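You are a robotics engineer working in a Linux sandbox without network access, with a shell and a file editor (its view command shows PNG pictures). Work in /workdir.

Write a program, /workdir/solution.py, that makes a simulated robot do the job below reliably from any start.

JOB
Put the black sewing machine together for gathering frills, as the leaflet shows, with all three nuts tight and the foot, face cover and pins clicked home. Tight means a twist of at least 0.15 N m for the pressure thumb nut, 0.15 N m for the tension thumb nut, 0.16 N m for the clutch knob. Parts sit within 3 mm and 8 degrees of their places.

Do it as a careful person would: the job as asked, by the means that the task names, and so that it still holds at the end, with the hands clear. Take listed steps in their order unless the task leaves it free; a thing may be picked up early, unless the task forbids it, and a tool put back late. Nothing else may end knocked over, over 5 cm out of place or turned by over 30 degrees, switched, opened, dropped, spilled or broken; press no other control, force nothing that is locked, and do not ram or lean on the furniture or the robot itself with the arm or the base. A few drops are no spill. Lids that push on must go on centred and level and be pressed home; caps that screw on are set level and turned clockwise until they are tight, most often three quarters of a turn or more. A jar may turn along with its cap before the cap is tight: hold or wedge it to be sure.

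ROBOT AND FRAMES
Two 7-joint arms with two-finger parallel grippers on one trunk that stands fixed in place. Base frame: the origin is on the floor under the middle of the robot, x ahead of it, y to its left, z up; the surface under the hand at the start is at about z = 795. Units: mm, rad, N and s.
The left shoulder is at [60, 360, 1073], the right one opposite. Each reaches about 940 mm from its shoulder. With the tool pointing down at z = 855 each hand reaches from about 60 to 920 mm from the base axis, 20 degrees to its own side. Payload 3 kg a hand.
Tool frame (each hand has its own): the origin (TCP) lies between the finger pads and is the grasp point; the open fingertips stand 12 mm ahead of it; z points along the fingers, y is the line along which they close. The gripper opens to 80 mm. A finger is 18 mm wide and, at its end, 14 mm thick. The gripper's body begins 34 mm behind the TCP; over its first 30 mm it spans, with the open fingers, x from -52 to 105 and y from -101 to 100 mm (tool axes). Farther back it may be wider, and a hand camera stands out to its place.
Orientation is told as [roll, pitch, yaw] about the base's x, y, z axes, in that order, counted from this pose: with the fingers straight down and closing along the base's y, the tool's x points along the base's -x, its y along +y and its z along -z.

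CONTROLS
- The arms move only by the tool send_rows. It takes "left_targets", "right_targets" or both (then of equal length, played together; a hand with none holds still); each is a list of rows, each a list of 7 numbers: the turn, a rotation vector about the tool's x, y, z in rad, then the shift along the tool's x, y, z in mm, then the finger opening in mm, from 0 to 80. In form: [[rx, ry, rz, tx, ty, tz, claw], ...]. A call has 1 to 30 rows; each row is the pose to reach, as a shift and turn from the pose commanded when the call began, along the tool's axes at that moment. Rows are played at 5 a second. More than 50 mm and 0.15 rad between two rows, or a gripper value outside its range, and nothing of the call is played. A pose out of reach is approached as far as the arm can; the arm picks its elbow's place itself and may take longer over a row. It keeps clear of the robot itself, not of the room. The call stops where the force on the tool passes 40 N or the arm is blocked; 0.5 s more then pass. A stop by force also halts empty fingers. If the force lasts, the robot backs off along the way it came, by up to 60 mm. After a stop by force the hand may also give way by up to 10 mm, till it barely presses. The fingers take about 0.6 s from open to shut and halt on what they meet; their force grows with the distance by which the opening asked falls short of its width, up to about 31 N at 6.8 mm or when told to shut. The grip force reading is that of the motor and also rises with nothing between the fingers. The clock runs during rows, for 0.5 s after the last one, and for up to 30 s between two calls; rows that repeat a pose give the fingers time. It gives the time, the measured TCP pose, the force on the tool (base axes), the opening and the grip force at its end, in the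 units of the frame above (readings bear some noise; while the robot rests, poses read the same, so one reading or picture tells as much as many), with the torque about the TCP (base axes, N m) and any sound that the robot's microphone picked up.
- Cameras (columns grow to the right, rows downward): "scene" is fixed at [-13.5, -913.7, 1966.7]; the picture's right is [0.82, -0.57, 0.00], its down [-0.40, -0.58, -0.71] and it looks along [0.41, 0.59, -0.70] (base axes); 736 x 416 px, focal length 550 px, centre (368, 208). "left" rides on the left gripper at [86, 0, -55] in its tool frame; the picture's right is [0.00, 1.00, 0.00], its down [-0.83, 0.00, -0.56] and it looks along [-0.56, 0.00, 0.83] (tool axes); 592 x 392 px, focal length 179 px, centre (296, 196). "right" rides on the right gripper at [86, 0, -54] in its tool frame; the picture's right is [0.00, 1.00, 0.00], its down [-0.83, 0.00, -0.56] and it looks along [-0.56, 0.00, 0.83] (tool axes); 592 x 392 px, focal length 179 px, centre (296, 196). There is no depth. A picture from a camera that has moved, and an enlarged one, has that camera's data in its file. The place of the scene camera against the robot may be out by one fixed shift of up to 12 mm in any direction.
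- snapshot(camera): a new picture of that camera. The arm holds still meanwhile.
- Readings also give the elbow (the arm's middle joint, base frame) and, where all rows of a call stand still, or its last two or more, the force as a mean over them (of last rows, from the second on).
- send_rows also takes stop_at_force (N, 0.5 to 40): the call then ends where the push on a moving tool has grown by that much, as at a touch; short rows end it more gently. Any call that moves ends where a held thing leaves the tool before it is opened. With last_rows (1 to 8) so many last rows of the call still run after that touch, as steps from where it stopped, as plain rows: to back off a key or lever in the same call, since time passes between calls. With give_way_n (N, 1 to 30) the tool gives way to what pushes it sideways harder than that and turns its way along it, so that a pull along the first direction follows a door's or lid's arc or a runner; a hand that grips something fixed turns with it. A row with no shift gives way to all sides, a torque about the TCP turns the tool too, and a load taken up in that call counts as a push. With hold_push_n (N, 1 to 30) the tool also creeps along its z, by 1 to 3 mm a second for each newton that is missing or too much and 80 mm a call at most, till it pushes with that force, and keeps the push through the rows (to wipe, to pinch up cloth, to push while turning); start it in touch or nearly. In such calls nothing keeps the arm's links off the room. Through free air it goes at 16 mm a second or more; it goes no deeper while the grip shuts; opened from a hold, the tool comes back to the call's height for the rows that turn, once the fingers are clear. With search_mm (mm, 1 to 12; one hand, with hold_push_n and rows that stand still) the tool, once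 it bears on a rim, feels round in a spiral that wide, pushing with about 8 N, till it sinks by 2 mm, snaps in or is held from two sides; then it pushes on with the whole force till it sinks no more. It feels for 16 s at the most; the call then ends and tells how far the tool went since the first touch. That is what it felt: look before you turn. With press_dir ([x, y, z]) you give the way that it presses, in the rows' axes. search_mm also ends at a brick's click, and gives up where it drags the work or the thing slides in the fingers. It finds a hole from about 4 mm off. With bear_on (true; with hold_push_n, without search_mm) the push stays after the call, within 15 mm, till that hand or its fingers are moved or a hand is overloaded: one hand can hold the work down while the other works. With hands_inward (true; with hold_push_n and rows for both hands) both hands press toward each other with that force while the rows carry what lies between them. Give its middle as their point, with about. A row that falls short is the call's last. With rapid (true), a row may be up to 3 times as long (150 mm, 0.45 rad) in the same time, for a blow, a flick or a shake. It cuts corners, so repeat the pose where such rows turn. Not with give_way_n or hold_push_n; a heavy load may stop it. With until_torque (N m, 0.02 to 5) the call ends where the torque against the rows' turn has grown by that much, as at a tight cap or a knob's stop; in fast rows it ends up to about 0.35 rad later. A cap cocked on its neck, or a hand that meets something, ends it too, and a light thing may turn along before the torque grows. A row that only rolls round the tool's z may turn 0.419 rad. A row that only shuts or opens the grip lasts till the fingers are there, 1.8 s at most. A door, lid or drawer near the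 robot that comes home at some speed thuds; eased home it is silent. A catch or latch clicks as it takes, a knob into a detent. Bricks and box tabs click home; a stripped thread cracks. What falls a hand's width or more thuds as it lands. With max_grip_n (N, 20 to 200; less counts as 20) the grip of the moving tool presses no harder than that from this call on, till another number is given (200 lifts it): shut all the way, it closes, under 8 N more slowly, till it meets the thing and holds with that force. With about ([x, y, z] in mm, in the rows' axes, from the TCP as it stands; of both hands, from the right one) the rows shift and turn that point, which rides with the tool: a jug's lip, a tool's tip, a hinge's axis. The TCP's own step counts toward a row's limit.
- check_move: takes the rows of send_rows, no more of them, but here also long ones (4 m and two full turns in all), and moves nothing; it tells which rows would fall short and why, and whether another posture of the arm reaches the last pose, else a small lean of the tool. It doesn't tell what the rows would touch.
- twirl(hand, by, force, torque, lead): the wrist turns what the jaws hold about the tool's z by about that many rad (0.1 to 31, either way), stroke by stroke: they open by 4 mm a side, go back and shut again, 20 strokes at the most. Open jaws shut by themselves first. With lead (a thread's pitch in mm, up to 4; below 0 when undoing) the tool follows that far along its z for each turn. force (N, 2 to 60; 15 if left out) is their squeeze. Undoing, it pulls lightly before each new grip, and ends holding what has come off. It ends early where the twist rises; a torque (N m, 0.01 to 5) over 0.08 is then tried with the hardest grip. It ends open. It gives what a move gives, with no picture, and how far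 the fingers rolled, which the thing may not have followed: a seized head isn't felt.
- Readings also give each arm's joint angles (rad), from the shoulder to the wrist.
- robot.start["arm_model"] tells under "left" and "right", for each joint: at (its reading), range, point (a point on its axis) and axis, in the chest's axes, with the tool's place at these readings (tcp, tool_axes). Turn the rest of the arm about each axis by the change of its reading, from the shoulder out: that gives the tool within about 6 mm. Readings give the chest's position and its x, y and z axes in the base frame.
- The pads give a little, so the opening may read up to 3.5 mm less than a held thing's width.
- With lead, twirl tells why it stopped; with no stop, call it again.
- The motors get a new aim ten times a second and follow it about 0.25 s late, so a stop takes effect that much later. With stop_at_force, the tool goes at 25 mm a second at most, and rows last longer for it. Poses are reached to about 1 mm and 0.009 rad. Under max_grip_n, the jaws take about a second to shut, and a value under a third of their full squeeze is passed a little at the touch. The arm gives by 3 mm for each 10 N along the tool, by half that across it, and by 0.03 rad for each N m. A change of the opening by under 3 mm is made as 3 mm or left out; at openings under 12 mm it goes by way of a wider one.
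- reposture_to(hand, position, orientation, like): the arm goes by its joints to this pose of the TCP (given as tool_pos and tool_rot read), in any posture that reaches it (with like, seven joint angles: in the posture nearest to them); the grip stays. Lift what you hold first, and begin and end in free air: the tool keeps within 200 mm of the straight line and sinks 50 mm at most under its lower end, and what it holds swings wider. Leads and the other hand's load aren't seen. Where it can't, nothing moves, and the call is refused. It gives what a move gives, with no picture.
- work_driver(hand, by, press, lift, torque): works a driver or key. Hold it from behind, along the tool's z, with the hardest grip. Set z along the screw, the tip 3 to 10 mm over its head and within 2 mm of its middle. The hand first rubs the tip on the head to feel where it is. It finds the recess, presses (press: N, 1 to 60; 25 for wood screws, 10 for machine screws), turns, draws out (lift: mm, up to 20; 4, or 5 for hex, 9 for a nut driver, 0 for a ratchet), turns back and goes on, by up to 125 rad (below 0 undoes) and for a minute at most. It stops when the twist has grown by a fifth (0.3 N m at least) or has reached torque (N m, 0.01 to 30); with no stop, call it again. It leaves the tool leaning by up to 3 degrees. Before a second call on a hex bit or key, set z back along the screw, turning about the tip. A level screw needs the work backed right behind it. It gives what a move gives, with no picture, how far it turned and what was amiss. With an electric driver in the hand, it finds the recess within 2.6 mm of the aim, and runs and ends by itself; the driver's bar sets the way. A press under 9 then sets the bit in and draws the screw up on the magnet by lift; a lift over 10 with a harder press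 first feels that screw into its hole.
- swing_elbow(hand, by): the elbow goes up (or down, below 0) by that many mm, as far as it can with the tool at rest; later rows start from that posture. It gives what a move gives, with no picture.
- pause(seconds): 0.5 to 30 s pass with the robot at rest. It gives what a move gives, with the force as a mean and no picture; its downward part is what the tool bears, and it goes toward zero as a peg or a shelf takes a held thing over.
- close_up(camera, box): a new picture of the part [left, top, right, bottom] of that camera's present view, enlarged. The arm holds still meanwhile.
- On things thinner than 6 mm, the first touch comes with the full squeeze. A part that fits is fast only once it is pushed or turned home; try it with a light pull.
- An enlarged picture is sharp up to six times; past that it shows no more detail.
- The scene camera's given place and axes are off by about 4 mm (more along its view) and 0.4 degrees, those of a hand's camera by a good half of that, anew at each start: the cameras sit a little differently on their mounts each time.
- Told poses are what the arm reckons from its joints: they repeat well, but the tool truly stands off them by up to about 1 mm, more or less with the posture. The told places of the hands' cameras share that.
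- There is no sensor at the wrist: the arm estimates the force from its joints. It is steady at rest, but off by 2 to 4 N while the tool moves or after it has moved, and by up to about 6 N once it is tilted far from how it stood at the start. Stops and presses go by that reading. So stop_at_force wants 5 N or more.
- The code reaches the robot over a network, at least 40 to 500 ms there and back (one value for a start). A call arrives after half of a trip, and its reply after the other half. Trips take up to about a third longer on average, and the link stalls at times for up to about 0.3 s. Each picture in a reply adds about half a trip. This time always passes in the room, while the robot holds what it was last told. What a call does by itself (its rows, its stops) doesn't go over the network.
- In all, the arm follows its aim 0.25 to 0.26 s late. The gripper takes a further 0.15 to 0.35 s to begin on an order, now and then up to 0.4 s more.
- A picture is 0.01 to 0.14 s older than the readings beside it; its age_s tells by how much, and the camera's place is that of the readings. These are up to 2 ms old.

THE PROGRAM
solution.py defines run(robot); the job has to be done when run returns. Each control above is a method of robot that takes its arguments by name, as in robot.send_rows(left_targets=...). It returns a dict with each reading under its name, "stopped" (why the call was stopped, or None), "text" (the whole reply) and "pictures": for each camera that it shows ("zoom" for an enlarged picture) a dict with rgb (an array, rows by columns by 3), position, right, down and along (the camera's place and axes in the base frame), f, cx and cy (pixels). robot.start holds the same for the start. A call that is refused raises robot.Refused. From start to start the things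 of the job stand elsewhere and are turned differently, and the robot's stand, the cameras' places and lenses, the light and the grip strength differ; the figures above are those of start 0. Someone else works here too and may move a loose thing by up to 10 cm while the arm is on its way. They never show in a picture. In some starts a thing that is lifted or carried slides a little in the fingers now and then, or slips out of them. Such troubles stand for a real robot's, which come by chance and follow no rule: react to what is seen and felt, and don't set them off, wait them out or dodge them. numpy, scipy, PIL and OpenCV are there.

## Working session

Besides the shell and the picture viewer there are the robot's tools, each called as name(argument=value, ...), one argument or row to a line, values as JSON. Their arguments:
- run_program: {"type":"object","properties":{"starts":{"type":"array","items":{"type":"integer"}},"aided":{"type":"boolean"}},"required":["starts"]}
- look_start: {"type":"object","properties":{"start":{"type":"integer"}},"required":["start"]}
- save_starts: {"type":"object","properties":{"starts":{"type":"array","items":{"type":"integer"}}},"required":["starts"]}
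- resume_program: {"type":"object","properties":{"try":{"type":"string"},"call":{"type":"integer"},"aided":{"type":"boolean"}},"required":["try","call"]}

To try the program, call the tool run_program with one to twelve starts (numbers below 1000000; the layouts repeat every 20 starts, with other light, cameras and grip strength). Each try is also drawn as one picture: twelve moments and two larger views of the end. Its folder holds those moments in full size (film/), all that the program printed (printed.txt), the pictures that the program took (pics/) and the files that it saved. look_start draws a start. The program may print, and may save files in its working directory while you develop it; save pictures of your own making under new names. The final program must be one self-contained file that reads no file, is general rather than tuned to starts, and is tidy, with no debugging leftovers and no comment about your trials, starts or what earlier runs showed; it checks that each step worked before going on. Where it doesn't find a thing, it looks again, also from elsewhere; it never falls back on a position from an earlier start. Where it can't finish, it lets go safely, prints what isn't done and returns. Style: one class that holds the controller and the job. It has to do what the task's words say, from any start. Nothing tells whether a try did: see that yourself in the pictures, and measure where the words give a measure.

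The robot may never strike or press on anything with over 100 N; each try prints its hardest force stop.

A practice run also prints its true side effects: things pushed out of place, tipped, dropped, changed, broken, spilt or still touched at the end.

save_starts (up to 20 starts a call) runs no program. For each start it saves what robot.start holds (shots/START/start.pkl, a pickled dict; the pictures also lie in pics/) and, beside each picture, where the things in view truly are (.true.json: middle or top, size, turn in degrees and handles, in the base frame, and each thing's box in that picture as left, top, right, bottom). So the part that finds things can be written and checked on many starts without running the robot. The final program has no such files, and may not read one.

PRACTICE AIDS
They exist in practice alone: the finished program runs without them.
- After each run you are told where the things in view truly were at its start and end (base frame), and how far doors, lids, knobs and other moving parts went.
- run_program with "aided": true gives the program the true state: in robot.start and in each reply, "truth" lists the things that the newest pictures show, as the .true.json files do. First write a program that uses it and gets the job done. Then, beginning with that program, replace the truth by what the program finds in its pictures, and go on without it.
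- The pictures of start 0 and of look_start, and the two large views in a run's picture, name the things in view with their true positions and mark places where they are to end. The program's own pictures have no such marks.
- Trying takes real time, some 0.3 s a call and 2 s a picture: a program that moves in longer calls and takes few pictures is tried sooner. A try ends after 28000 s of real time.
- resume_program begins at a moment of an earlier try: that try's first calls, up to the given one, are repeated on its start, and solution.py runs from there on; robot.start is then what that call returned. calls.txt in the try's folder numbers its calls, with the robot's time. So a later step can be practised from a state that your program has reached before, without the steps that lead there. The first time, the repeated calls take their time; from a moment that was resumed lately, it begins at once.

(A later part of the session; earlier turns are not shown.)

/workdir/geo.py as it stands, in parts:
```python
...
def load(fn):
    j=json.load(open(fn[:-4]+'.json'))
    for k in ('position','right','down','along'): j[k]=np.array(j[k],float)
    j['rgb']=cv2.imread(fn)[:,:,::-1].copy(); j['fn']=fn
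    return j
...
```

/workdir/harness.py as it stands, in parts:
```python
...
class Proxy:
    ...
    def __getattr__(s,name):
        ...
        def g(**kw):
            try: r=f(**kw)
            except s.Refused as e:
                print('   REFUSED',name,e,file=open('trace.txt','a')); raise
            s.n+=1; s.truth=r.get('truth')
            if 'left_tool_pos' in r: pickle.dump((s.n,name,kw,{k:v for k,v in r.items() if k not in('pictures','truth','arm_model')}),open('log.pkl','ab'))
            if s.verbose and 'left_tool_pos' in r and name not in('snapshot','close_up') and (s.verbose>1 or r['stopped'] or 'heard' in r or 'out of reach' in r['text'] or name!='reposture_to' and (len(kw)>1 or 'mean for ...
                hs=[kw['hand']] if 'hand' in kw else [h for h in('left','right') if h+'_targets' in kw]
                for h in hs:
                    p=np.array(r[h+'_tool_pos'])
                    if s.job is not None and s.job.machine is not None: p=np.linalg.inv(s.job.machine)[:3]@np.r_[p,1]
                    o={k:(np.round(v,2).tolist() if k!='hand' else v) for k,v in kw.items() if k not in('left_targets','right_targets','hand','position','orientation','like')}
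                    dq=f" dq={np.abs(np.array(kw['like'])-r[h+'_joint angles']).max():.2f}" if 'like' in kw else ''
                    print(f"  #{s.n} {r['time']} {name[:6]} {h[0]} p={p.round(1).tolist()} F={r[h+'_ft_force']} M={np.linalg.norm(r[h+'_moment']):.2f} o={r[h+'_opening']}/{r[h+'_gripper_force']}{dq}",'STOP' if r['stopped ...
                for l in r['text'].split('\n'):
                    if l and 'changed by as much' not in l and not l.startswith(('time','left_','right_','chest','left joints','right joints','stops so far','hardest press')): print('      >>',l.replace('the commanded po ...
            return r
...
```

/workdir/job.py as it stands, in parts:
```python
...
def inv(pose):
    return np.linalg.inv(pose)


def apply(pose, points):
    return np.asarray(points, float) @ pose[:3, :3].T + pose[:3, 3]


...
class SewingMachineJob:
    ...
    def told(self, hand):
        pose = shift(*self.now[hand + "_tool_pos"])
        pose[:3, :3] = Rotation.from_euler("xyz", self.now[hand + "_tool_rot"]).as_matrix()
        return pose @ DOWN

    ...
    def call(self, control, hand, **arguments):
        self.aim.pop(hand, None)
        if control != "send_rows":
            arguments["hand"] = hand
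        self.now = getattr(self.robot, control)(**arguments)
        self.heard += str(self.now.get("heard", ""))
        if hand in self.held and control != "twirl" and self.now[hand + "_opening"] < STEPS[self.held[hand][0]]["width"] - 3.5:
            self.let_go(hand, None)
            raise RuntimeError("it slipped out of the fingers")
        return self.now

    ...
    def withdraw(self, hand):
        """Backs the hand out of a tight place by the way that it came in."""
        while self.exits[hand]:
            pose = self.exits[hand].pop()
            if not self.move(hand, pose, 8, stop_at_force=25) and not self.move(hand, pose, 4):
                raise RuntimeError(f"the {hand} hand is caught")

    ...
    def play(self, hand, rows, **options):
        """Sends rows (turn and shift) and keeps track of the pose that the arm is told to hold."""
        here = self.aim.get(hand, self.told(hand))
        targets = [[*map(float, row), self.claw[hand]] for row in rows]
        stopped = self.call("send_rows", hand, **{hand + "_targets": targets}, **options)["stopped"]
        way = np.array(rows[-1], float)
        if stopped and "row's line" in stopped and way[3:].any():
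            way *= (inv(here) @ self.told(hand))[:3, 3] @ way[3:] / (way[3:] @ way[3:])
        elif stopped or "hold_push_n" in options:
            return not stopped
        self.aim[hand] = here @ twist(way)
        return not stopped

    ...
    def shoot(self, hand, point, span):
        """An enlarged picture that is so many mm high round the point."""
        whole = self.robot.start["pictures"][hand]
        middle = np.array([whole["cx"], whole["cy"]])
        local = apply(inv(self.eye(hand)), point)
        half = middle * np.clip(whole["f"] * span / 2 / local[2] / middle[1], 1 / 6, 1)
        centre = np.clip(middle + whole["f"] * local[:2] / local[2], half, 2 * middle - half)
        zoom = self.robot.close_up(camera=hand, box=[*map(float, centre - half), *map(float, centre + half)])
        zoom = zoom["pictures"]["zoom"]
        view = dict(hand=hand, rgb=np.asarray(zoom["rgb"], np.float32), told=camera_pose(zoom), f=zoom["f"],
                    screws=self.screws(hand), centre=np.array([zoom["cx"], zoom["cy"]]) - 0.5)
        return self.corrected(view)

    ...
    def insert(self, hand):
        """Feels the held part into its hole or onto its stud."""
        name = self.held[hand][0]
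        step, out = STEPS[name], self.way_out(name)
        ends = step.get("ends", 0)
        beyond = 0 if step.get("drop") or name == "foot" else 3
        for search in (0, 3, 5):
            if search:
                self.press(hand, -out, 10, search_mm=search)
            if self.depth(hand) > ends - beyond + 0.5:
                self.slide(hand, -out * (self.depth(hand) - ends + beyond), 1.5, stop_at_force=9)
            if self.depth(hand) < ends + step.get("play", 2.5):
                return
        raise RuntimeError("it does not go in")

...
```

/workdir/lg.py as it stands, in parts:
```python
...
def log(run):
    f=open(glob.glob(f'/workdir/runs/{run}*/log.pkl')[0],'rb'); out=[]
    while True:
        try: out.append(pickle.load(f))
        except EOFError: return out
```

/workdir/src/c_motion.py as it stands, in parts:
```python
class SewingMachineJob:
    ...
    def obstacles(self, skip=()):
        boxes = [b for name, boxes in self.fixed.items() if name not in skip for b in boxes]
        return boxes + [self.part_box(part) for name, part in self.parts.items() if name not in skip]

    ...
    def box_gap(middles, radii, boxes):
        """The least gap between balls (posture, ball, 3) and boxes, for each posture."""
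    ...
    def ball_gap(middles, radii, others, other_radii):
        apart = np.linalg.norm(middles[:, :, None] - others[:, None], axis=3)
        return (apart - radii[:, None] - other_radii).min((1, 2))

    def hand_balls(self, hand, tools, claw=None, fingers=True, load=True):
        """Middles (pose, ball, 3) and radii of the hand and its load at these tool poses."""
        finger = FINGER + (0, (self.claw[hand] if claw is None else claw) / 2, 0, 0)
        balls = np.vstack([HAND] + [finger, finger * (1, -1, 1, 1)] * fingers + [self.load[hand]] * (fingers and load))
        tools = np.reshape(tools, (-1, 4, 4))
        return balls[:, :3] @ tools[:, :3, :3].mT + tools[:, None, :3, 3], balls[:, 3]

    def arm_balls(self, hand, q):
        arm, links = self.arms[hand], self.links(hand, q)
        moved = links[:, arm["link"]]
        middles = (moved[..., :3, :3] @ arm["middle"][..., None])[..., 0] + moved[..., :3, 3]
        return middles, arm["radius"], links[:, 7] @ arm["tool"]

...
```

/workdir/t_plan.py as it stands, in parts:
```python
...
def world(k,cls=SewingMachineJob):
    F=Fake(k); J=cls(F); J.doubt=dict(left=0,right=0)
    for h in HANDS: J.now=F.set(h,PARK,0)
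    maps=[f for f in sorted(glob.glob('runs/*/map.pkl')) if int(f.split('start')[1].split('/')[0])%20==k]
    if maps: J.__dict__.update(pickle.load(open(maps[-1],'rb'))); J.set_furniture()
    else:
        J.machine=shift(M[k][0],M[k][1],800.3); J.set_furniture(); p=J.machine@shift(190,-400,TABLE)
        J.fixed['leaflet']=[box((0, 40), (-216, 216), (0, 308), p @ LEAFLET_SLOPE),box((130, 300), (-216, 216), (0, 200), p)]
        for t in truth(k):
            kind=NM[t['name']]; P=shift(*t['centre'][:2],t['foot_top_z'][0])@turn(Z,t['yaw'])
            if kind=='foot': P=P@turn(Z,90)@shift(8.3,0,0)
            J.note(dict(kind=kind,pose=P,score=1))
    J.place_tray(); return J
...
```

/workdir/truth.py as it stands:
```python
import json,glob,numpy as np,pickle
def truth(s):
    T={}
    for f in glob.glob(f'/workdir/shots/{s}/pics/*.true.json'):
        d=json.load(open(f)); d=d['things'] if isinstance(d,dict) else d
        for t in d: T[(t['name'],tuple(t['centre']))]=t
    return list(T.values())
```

```bash
cd /workdir; cat > lg2.py <<'E'
from job import *
import pickle,sys,glob
d=glob.glob('runs/'+sys.argv[1])[0]; M=pickle.load(open(d+'/map.pkl','rb'))['machine']; a,b=int(sys.argv[2]),int(sys.argv[3]); f=open(d+'/log.pkl','rb')
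while True:
    try: n,name,kw,r=pickle.load(f)
    except EOFError: break
    if a<=n<=b and name!='close_up':
        h=kw.get('hand') or ('left' if 'left_targets' in kw else 'right')
        print(n,r['time'],name[:5],h[0],len(kw.get(h+'_targets',[])),apply(inv(M),r[h+'_tool_pos']).round(1).tolist(),'F',r[h+'_ft_force'],'o',r[h+'_opening'],r[h+'_gripper_force'],(r['stopped'] or '').replace('the force on the tool ','')[:60],r.get('heard',''),*[f'{k[:6]}={v}' for k,v in kw.items() if k in('stop_at_force','hold_push_n','search_mm')])
E
grep -n "knob\|disc 2" runs/020_start148/trace.txt | cut -c1-120 | head -14; python3 lg2.py 020_start148 98 128 | cut -c1-130
```

```text
2:#91 165s make_room knob
3:#107 197s pick knob l lean0 [-165.5, 63.9, -60.3] [0.76 1.3 19d] [0.53 1.6 39d] o 40.3
36:#319 550s pick disc 2 l lean15 [72.5, 241.9, -60.3] [0.87 0.7 0d] [0.73 0.5 28d] o 40.0
37:#319 550s !! disc 2 the left hand met something
38:#328 563s pick disc 2 l lean15 [73.2, 242.1, -60.3] [0.82 0.4 0d] [0.70 1.1 28d] o 39.7
39:#328 563s !! disc 2 the left hand met something
40:#337 576s pick disc 2 l lean15 [73.4, 242.4, -60.3] [0.90 1.0 1d] [0.78 1.0 28d] o 40.0
41:#337 576s !! disc 2 the left hand met something
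42:#352 599s pick disc 2 l lean0 [72.5, 242.6, -60.3] [0.62 1.7 10d] [0.64 0.2 40d] o 25.7
43:#369 622s    put disc 2 [49.9, -510.2, -60.3] [0.69 0.7 1d]
44:#383 638s pick disc 2 l lean0 [49.9, -510.2, -60.3] [0.83 0.3 1d] [0.57 0.4 40d] o 25.7
45:#419 683s    fit disc 2 l free(-0.1 -0.2 -0.0|-1 -4 9)
62:#699 1513s pick knob l lean0 [14.4, 300.8, -60.3] [0.83 0.3 0d] [0.70 0.9 39d] o 40.9
63:#712 1552s    fit knob l stop(-0.3 -0.2 8.6|-4 -2 -5) T3.1(-1.7 -0.7 9.3|-3 -3 -3)thud
98 185.7 send_ l 2 [-166.2, 63.0, 34.1] F [3.7, 1.0, -1.0] o 56.1 0.0  
99 186.7 send_ l 2 [-164.3, 62.5, -9.4] F [2.6, 0.5, -1.4] o 56.1 0.0  
101 189.3 send_ l 9 [-164.4, 63.2, -43.0] F [1.8, -0.3, -0.5] o 56.1 0.0   stop_a=10
102 190.1 send_ l 1 [-164.1, 62.9, -42.9] F [3.1, -0.1, -1.1] o 56.1 0.0  
103 191.7 send_ l 5 [-164.2, 63.1, -46.2] F [1.6, -0.4, -1.9] o 56.1 0.0   stop_a=6
104 193.6 send_ l 2 [-164.1, 63.1, -46.1] F [1.5, -0.6, -2.3] o 40.3 28.6  
106 194.9 send_ l 3 [-164.1, 63.2, -36.0] F [3.9, 0.0, -4.2] o 40.3 29.4  
107 196.6 send_ l 5 [-165.8, 63.7, 33.8] F [1.6, 0.4, -2.0] o 40.3 29.2  
108 199.3 repos l 0 [-121.1, 184.7, 68.2] F [0.9, 1.6, -3.8] o 40.3 29.0  
109 200.4 repos l 0 [-100.3, 260.1, 113.5] F [1.8, 1.7, -5.1] o 40.3 29.3  
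110 201.8 repos l 0 [19.4, 272.8, 131.3] F [1.1, 2.0, -5.3] o 40.3 29.3  
111 203.3 send_ l 8 [74.0, 265.1, 208.4] F [2.3, 2.2, -3.7] o 40.3 29.2  
112 204.3 send_ l 14 [80.8, 246.7, 206.2] F [3.6, 0.7, -3.9] o 40.3 29.3  
113 205.4 send_ l 23 [82.8, 218.8, 198.6] F [2.9, 1.1, -4.8] o 40.3 28.9  
114 206.5 send_ l 27 [79.5, 190.1, 191.7] F [3.2, 1.2, -5.0] o 40.3 29.0  
116 208.2 send_ l 5 [105.9, 223.3, 135.2] F [1.7, 2.1, -3.4] o 40.3 28.9  
117 211.7 send_ l 14 [110.7, 229.4, 124.3] F [2.9, 1.8, -3.3] o 40.3 29.4   stop_a=6
118 213.1 send_ l 2 [110.7, 229.3, 124.5] F [3.0, 1.8, -2.2] o 50.5 0.0  thud
119 214.4 send_ l 4 [106.0, 223.6, 134.1] F [2.4, 2.1, -3.8] o 50.5 0.1  
120 215.8 send_ l 4 [78.9, 190.7, 192.2] F [1.7, 3.3, -2.6] o 50.5 0.2  
122 218.9 send_ l 2 [78.9, 190.8, 192.1] F [1.6, 3.1, -2.4] o 44.3 0.1  
123 222.9 repos l 0 [-42.8, 430.8, 140.9] F [3.2, 1.1, -4.3] o 44.3 0.0  
124 226.5 repos l 0 [-205.8, 330.0, 38.3] F [1.3, -0.3, -1.6] o 44.3 0.0  
125 227.9 send_ l 4 [-118.1, 279.8, 38.2] F [3.0, -0.6, -2.1] o 44.3 0.0  
127 232.7 send_ l 13 [-206.2, 330.0, 38.8] F [1.5, -1.5, 0.4] o 44.3 0.0   stop_a=25
128 233.5 send_ l 1 [-204.6, 329.3, 37.4] F [1.4, -1.6, 0.2] o 44.3 0.0   stop_a=25
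```

```bash
cd /workdir; cat > t_ref.py <<'E'
from t_plan import *
def comps(J,hand,q):
    link=J.arms[hand]['link']; arm,radii,tools=J.arm_balls(hand,q); body,br=J.hand_balls(hand,tools)
    outer=np.hstack([arm[:,link>=5],body]),np.r_[radii[link>=5],br]; fore=(link==4)|(link==5)&(radii<40)
    return dict(arm=J.box_gap(arm[:,link>2],radii[link>2],J.obstacles()).round(),self=J.ball_gap(*outer,arm[:,link<=2],radii[link<=2]).round(),fore=J.ball_gap(body[:,:len(HAND)-2],br[:len(HAND)-2],arm[:,fore],radii[fore]).round(),hand=J.box_gap(body,br,J.obstacles()).round())
for run in sys.argv[1:]:
    d='runs/'+run; J=world(int(run.split('start')[1])%20); f=open(d+'/log.pkl','rb'); L=[]
    while True:
        try: L.append(pickle.load(f))
        except EOFError: break
    for (n0,nm0,k0,r0),(n,nm,k,r),(n2,nm2,k2,r2) in zip(L,L[1:],L[2:]):
        if nm0=='reposture_to' and nm=='send_rows' and len(k)==1 and k0['hand']+'_targets' in k:
            h=k0['hand']; row=k[h+'_targets'][-1]
            if np.linalg.norm(row[:3])<0.05: continue
            q0,q1=r0[h+'_joint angles'],r[h+'_joint angles']
            print(run[-3:],n,h,np.round(q0,2),np.round(q1,2),np.round(row[:6],2),*[f'{a}{b.tolist()}' for a,b in comps(J,h,np.array([q0,q1])).items()],'short' if 'reach' in r['text'] or 'short' in r['text'] else '')
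print(J.arms['left']['limits'])
E
python3 t_ref.py 020_start148 019_start148 019_start145 020_start151 020_start156| cut -c1-260; grep -c REFUSED runs/020*/trace.txt
```

```text
148 290 left [-1.57 -0.12  0.8   2.02  0.13  2.05 -2.45] [-1.48 -0.09  0.86  2.14  0.16  1.91 -2.45] [ 0.05  0.03  0.11 -8.54 59.41 51.06] arm[246.0, 173.0] self[224.0, 205.0] fore[110.0, 118.0] hand[118.0, 34.0] 
148 571 left [ 0.97  0.33 -1.7   2.49  0.28  1.52 -0.48] [ 1.32  0.41 -1.87  2.38  0.47  1.65 -0.62] [  -0.01   -0.09    0.3    -1.38 -113.86  -48.17] arm[80.0, 90.0] self[135.0, 163.0] fore[97.0, 83.0] hand[68.0, 23.0] 
145 142 left [-0.68  0.44  1.28  1.72 -0.07  1.27 -1.52] [-0.74  0.34  1.49  2.46  0.4   0.33 -1.17] [ -0.19  -0.23  -0.55 -93.71 -86.7  207.35] arm[82.0, 108.0] self[244.0, 222.0] fore[93.0, 109.0] hand[94.0, 28.0] 
151 1001 right [ 0.63 -0.34  0.19  1.94 -0.35  1.21  0.46] [ 0.67 -0.92  0.08  2.   -0.5   1.55  0.07] [   0.18   -0.15   -0.13  125.8  -193.07 -199.61] arm[124.0, 109.0] self[226.0, 217.0] fore[125.0, 110.0] hand[324.0, 203.0] 
[[-2.86 -1.73 -2.86  0.1  -2.86 -0.58 -3.65]
 [ 2.86  1.73  2.86  3.04  2.86  3.12  2.08]]
runs/020_start145/trace.txt:0
runs/020_start148/trace.txt:4
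runs/020_start151/trace.txt:1
runs/020_start156/trace.txt:0
```

```bash
cd /workdir && ls && wc -l src/*.py && cat build.sh && cat solution.py
```

```text
D017.pkl
M.pkl
P0.pkl
Q0.pkl
__pycache__
ba.py
build.sh
collect.py
dev.py
devjob.py
fake.py
feas.py
feas2.py
feas3.py
feas4.py
feas5.py
feas6.py
geo.py
harness.py
job.py
last.sh
lay.py
lg.py
lg2.py
mech.py
mosaic.py
o1.txt
o2.txt
pics
pics.py
resume.txt
runs
shots
solution.py
src
start0
t_cal.py
t_cal2.py
t_det.py
t_h.py
t_kin.py
t_lea.py
t_p2.py
t_p3.py
t_p4.py
t_p5.py
t_p6.py
t_p7.py
t_p8.py
t_par.py
t_plan.py
t_r.py
t_ref.py
t_rz.py
t_seat.py
tr.sh
truth.py
v
v1.py
v2.py
v3.py
v4.py
v5.py
v6.py
v7.py
v8.py
v9.py
vv.py
  129 src/a_head.py
   39 src/b_const.py
   31 src/b_kinds.py
   37 src/b_steps.py
  387 src/c_motion.py
  183 src/d_eyes.py
  160 src/e_parts.py
  139 src/f_plan.py
  211 src/g_hands.py
   65 src/h_job.py
 1381 total
cat src/[a-z]_*.py > job.py
import sys; sys.path.append('/workdir')
from devjob import *
import traceback
def run(robot):
    J=begin(Dev,robot,0)
    def persist(name,action,finished):
        for _ in range(6):
            if finished(): return
            try: action(name)
            except RuntimeError as e: J.say('!!',name,e)
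        if not finished():
            J.say('GAVE UP',name)
            for h in list(J.held): J.put_down(h,J.free_spots(name)[0])
    J.persist=persist
    try: J.work()
    except Exception: J.say(traceback.format_exc()[-900:])
    J.say('end; not done',[n for n in STEPS if n not in J.done]); print('not done',[n for n in STEPS if n not in J.done])
```

```bash
cd /workdir && cat src/a_head.py src/b_const.py src/b_kinds.py src/b_steps.py
```

```text
"""Sets up the black sewing machine for gathering frills, in the order of the leaflet.

Units are mm, rad and N. A pose is a 4 x 4 matrix. The machine's frame has its origin in the
middle of the bed's top, x to the back, y toward the needle end and z up.
"""
from contextlib import contextmanager

import cv2
import numpy as np
from scipy import ndimage
from scipy.optimize import least_squares, linear_sum_assignment
from scipy.spatial.transform import Rotation

X, Y, Z = np.eye(3)
HANDS = ("left", "right")
DOWN = np.diag([-1.0, 1.0, -1.0, 1.0])


def other(hand):
    return HANDS[hand == "left"]


def cheapest(option):
    return option[0]


def unit(v):
    v = np.asarray(v, float)
    return v / np.linalg.norm(v, axis=-1, keepdims=True)


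def shift(x=0.0, y=0.0, z=0.0):
    pose = np.eye(4)
    pose[:3, 3] = x, y, z
    return pose


def turn(axis, degrees):
    return twist([*(unit(axis) * np.radians(degrees)), 0, 0, 0])


def twist(six):
    """The pose with this rotation vector and shift."""
    pose = shift(*six[3:6])
    pose[:3, :3] = Rotation.from_rotvec(np.array(six[:3], float)).as_matrix()
    return pose


def untwist(pose):
    return np.r_[Rotation.from_matrix(pose[:3, :3]).as_rotvec(), pose[:3, 3]]


def roll_pitch_yaw(pose):
    yaw = np.arctan2(pose[1, 0], pose[0, 0])
    rest = turn(Z, -np.degrees(yaw)) @ pose
    return [float(np.arctan2(-rest[1, 2], rest[1, 1])), float(np.arctan2(-rest[2, 0], rest[0, 0])), float(yaw)]


def inv(pose):
    return np.linalg.inv(pose)


def apply(pose, points):
    return np.asarray(points, float) @ pose[:3, :3].T + pose[:3, 3]


def box(x, y, z, frame=np.eye(4)):
    """An obstacle with these spans in the given frame, as its pose and half sizes."""
    spans = np.array([x, y, z], float)
    return frame @ shift(*spans.mean(1)), np.ptp(spans, axis=1) / 2


def camera_pose(picture):
    pose = shift(*picture["position"])
    pose[:3, :3] = Rotation.from_matrix(np.c_[picture["right"], picture["down"], picture["along"]]).as_matrix()
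    return pose


def project(view, points):
    local = apply(inv(view["pose"]), points)
    return view["centre"] + view["f"] * local[..., :2] / np.maximum(local[..., 2:], 1)


def sample(view, points, image=None):
    """What the view shows at these points (rows, columns, 3); not a number outside its picture."""
    pixels = project(view, points).astype(np.float32)
    return cv2.remap(view["rgb"] if image is None else image, pixels, None, cv2.INTER_LINEAR,
                     borderValue=(np.nan,) * 3)


def plane(frame, half, step):
    """A grid of points (x, y, 3) on the frame's xy plane, so far to either side of its origin."""
    x, y = np.meshgrid(*(np.arange(-round(h / step), round(h / step) + 1) * step for h in half), indexing="ij")
    return apply(frame, np.dstack([x, y, 0 * x]))


def vivid(rgb):
    """Colours on a scale that lifts the shadows and counts hue more than brightness."""
    root = np.sqrt(rgb)
    return 2 * root - root.mean(-1, keepdims=True)


def yellowness(rgb):
    return rgb[..., :2].min(-1) - rgb[..., 2]


def rim(radius, z, count=None):
    """Points on a level circle, each with the direction across it."""
    angle = np.linspace(0, 2 * np.pi, count or int(np.clip(3 * radius, 10, 40)), endpoint=False)
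    across = np.c_[np.cos(angle), np.sin(angle), 0 * angle]
    return np.c_[radius * across + z * Z, across]


def outline(corners, z, spacing):
    """Points on a level chain of edges, each with the direction across it."""
    corners, points = np.c_[corners, np.full(len(corners), z)], []
    for a, b in zip(corners, corners[1:]):
        count = max(2, round(np.linalg.norm(b - a) / spacing))
        points += [[*(a + (b - a) * (k + 0.5) / count), *np.cross(unit(b - a), Z)] for k in range(count)]
    return np.array(points)


def oblong(x, y, z, spacing):
    return outline([(-x, -y), (x, -y), (x, y), (-x, y), (-x, -y)], z, spacing)


def grasp(tip, lean=0):
    """The tool's pose in a part's frame, with the fingertips so high and the hand leaning to -x."""
    return shift(0, 0, tip) @ turn(Y, -lean) @ DOWN @ shift(0, 0, -12)


# The hand as balls (x, y, z, radius) in the tool's frame; FINGER's y counts from the pad's face.
HAND = np.array([(0, y, z, 19) for y in np.linspace(-83, 83, 9) for z in (-52, -70, -86)]
                + [(-40, y, z, 14) for y in (-7, 7) for z in (-54, -70)]
                + [(x, y, z, 15) for x, z in ((93.4, -63.9), (86.6, -68.1)) for y in (-14, 0, 14)]
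                + [(55, 0, -85, 13), (0, -92, -105, 17),
                   (0, -65, -120, 13), (0, 70, -130, 25), (0, 0, -135, 46), (0, 0, -170, 46)], float)
FINGER = np.array([(x, 7.3, z, 7.3) for x in (-3, 3) for z in (4.7, -2)]
                  + [(0, 14, -14, 9), (0, 18, -27, 10)], float)

# Obstacles in the machine's frame, as spans of x, y and z.
TABLE = -60.3
MACHINE = [((-102, 102), (-193, 193), (TABLE, -5)), ((-90, 90), (-181, 181), (-5, 0)),
           ((-23, 23), (50, 98), (68, 197)), ((-10, 15), (70, 84), (10, 70)),
           ((-31, -23), (58, 86), (104, 132)), ((-65, -23), (68, 77), (113, 122)),
           ((-13, 13), (61, 87), (190, 204)), ((-5, 5), (69, 79), (190, 238)),
           ((-33, 33), (-165, 60), (122, 183)), ((-16, 16), (-100, 0), (183, 196)),
           ((-40, 40), (-180, -85), (0, 130)), ((-57, -30), (-140, -115), (60, 140)),
           ((-17, 17), (-186, -160), (130, 164)), ((-8, 8), (-233, -160), (139, 155))]
ROOM = [((-262, 470), (-2000, 662), (-200, TABLE)), ((462, 700), (-2000, 2000), (-800, 2000)),
        ((-2000, 700), (660, 900), (-800, 2000)), ((335, 440), (410, 585), (TABLE, 170)),
        ((180, 470), (-2000, -780), (TABLE, 130))]
# The robot's own platform, mast and head, in the base frame.
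STAND = [((-210, 180), (-470, 470), (600, 740)), ((-195, -120), (-38, 38), (740, 1600)),
         ((-215, -15), (-90, 90), (1430, 1650))]

# The gilt diamonds along the bed's front and back edges.
BED_HEIGHT = 800.0
DIAMONDS = np.array([(x, 161.0 - 16.13 * k, 0.0) for x in (-71.5, 71.5) for k in range(15)])

PARK = np.array([0, -0.9, 0, 2.2, 0, 1.8, 0])
USUAL = np.array([0, 0, 0, 2.1, 0, 1.0, -0.8])
# Where each camera stands for the survey of the table, in the machine's frame; then spare places.
SURVEY = [("right", -140, -160), ("right", -60, -450), ("right", 170, -200), ("left", -140, 90), ("left", -110, 400),
          ("left", 170, 390), ("left", 190, 90)]
SECOND_SURVEY = [("left", -210, 260), ("left", 30, 520), ("left", 290, 250), ("left", 270, -40), ("right", -210, -40),
                 ("right", -200, -340), ("right", 30, -290), ("right", -170, -560), ("right", 30, -580)]
LEAFLET_SLOPE = turn(Y, 29)

# The kinds of parts, each in a frame under its middle (the foot's is under its shank, toes to -x).
# size: half length, half width, height. edges: what shows from above, the plainest first.
# face: where its colour shows. period: the turn after which it looks the same, 0 if it is round.
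KINDS = dict(
    case=dict(tip=2, size=(15.3, 15.3, 11), edges=[rim(14.9, 11), rim(11.4, 11)], face=rim(13.2, 11), colour="black"),
    bobbin=dict(tip=2, size=(10, 10, 11.5), edges=[rim(9.9, 11.3), rim(3.2, 11.3)], face=rim(6.5, 11.3), colour="steel"),
    plate=dict(tip=5.5, size=(33.5, 31.5, 14), edges=[oblong(33, 31, 3.5, 7), oblong(15, 3.4, 14, 7)],
               face=oblong(26, 24, 3.5, 10), colour="steel", period=180),
    foot=dict(tip=16, size=(24, 9, 32), face=np.vstack([oblong(2.5, 4.5, 32, 4), oblong(0.5, 6, 3, 4) - np.r_[12 * X, 0, 0, 0]]),
              edges=[outline([(-6, 8.7), (-23.6, 8.7), (-23.6, 3.2), (-15.8, 3.2), (-15.8, -3.2), (-23.6, -3.2),
                              (-23.6, -8.7), (-6, -8.7)], 3, 2.5), oblong(5.2, 7.1, 32, 2.5)],
              colour="steel", period=360),
    cover=dict(tip=8, size=(61, 22, 23), face=oblong(53, 16, 5.5, 12), colour="steel", period=180,
               edges=[oblong(60.8, 22, 5.5, 9), *(rim(3.2, 5.5, 6) + np.r_[x * X, 0, 0, 0] for x in (-45, 45))]),
    disc=dict(tip=0.5, size=(13, 13, 4), edges=[rim(13.2, 3), rim(4, 4)], face=rim(8.5, 4), colour="steel", tray=True),
    short_spring=dict(tip=2, size=(8, 8, 12), edges=[rim(8.2, 11), rim(6.1, 11)], face=rim(7.2, 11.5), colour="brass"),
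    tension_nut=dict(tip=2, size=(13, 13, 13), edges=[rim(12.7, 13), rim(4.3, 13)], face=rim(8.5, 13), colour="brass"),
    long_spring=dict(tip=5, size=(6.7, 6.7, 19), edges=[rim(6.8, 18.3), rim(5.2, 18.3)], face=rim(6, 18.7), colour="steel"),
    pressure_nut=dict(tip=3, size=(12, 12, 16), edges=[rim(11.8, 16), rim(4.2, 16)], face=rim(8, 16), colour="steel"),
    wheel=dict(tip=18.5, size=(65, 65, 27), edges=[rim(55.6, 23.4), rim(61.6, 23.4), rim(17, 27, 14), rim(8.5, 26.3, 14)],
               face=rim(58.6, 23.4), colour="steel"),
    washer=dict(tip=0.5, size=(15.5, 15.5, 4), edges=[rim(15.3, 4), rim(4.9, 4)], face=rim(10, 4), colour="brass", tray=True),
    knob=dict(tip=2, size=(22.3, 22.3, 17), edges=[rim(20.5, 14.2)], face=np.vstack([rim(17, 14), rim(2, 17)]), colour="steel"),
    pin=dict(tip=46, size=(3, 3, 60), edges=[rim(2.6, 60)], face=rim(1, 60), colour="steel", tray=True),
    felt=dict(tip=0.5, size=(14.3, 14.3, 4), edges=[rim(14.3, 4), rim(3.8, 4)], face=rim(9, 4), colour="red", tray=True),
    reel=dict(tip=24, size=(16, 16, 42), edges=[rim(16, 42), rim(3.9, 41)], face=rim(11, 42), colour="steel"))
TRAY_HEIGHT = 16.2
LOOSE = [kind for kind in KINDS if kind != "pin"]
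NAMES = {kind + number: kind for kind in KINDS
         for number in ((" 1", " 2") if kind in ("disc", "pin", "felt", "reel") else ("",))}

# The leaflet's steps. seat: the part's pose in the machine, which it enters along its own -z.
# rolls: how it may be turned there. grasps, width: how it is held. meets: how far before its seat
# it comes to the hole or stud. ends: how far before its seat it is let go, pressed or screwed.
FRONT, LEFT, RIGHT = turn(Y, -90), turn(X, -90) @ turn(Z, 90), turn(X, 90) @ turn(Z, 90)
ALL_ROUND = range(0, 360, 30)
TENSION_STUD, PRESSURE_STUD, SHAFT = shift(0, 72.3, 117.7) @ FRONT, shift(0, 74, 0), shift(0, 0, 147.2) @ RIGHT
SOCKETS = shift(0, -17, 0), shift(0, -83.5, 0)
STEPS = {
    "case": dict(seat=shift(0, 138, -19.8), rolls=(-135,), grasps=[grasp(7, 20)], width=30, meets=7, play=4.5),
    "bobbin": dict(seat=shift(0, 138, -18.3), rolls=(-100, -90), grasps=[grasp(8, 15)], width=19, meets=9.5, play=6),
    "plate": dict(seat=shift(0, 138.7, -4.3), rolls=(-90,), grasps=[grasp(7.5, 15)], width=7, meets=4.3),
    "foot": dict(seat=shift(1.2, 78.3, 2.8), rolls=(0,), width=13.5, meets=10, ends=5, play=1.5, click=True,
                 grasps=[shift(-12, 0, 22) @ turn(Y, -lean) @ DOWN for lean in (60, 58)]),
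    "cover": dict(seat=shift(0, 93, 133) @ LEFT, rolls=(0, 180), width=17.5, meets=8, play=6, click=True,
                  grasps=[turn(Z, angle) @ grasp(8) for angle in range(0, 180, 30)]),
    "disc 1": dict(seat=TENSION_STUD @ shift(z=30.5), grasps=[grasp(-0.5)], width=25.5, meets=34),
    "disc 2": dict(seat=TENSION_STUD @ shift(z=34.5), grasps=[grasp(-0.5)], width=25.5, meets=30),
    "short_spring": dict(seat=TENSION_STUD @ shift(z=38.5), grasps=[grasp(2)], width=15.5, meets=26),
    "tension_nut": dict(seat=TENSION_STUD @ shift(z=50.5), grasps=[grasp(3)], width=25.7, meets=14, ends=6.5, screw=True),
    "long_spring": dict(seat=PRESSURE_STUD @ shift(z=203), grasps=[grasp(6)], width=13, meets=34),
    "pressure_nut": dict(seat=PRESSURE_STUD @ shift(z=222), grasps=[grasp(4)], width=23.5, meets=15, ends=7, screw=True),
    "wheel": dict(seat=SHAFT @ shift(z=185), grasps=[grasp(18.5)], width=33, meets=28),
    "washer": dict(seat=SHAFT @ shift(z=213), grasps=[grasp(0.5)], width=30.5, meets=19),
    "knob": dict(seat=SHAFT @ shift(z=217), grasps=[grasp(3)], width=41.5, meets=15, ends=8.4, screw=True),
    "pin 1": dict(seat=SOCKETS[0] @ shift(z=183), grasps=[grasp(46)], width=5.2, meets=12, play=9, click=True),
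    "pin 2": dict(seat=SOCKETS[1] @ shift(z=183), grasps=[grasp(46)], width=5.2, meets=12, play=9, click=True),
    "felt 1": dict(seat=SOCKETS[0] @ shift(z=195), grasps=[grasp(-0.5)], width=28, meets=48, ends=13, drop=True),
    "felt 2": dict(seat=SOCKETS[1] @ shift(z=195), grasps=[grasp(-0.5)], width=28, meets=48, ends=13, drop=True),
    "reel 1": dict(seat=SOCKETS[0] @ shift(z=199), grasps=[grasp(24)], width=30.5, meets=44),
    "reel 2": dict(seat=SOCKETS[1] @ shift(z=199), grasps=[grasp(24)], width=30.5, meets=44)}
HOVER = 80
# Where the foot can be stood on the bed to be taken anew from the front.
BED_SPOTS = [shift(-76, 172, 0) @ turn(Z, -10), shift(-78, -35, 0), shift(-74, 0, 0) @ turn(Z, 15),
             shift(-76, -20, 0) @ turn(Z, -15), shift(-76, 160, 0) @ turn(Z, -25), shift(-70, 120, 0), shift(-70, 40, 0)]
# Where no part is put down: before the needle and under the hand wheel.
WORKING_ROOM = [((-200, -100), (50, 105), (TABLE, 0)), ((-70, 70), (-240, -190), (TABLE, 0))]
```

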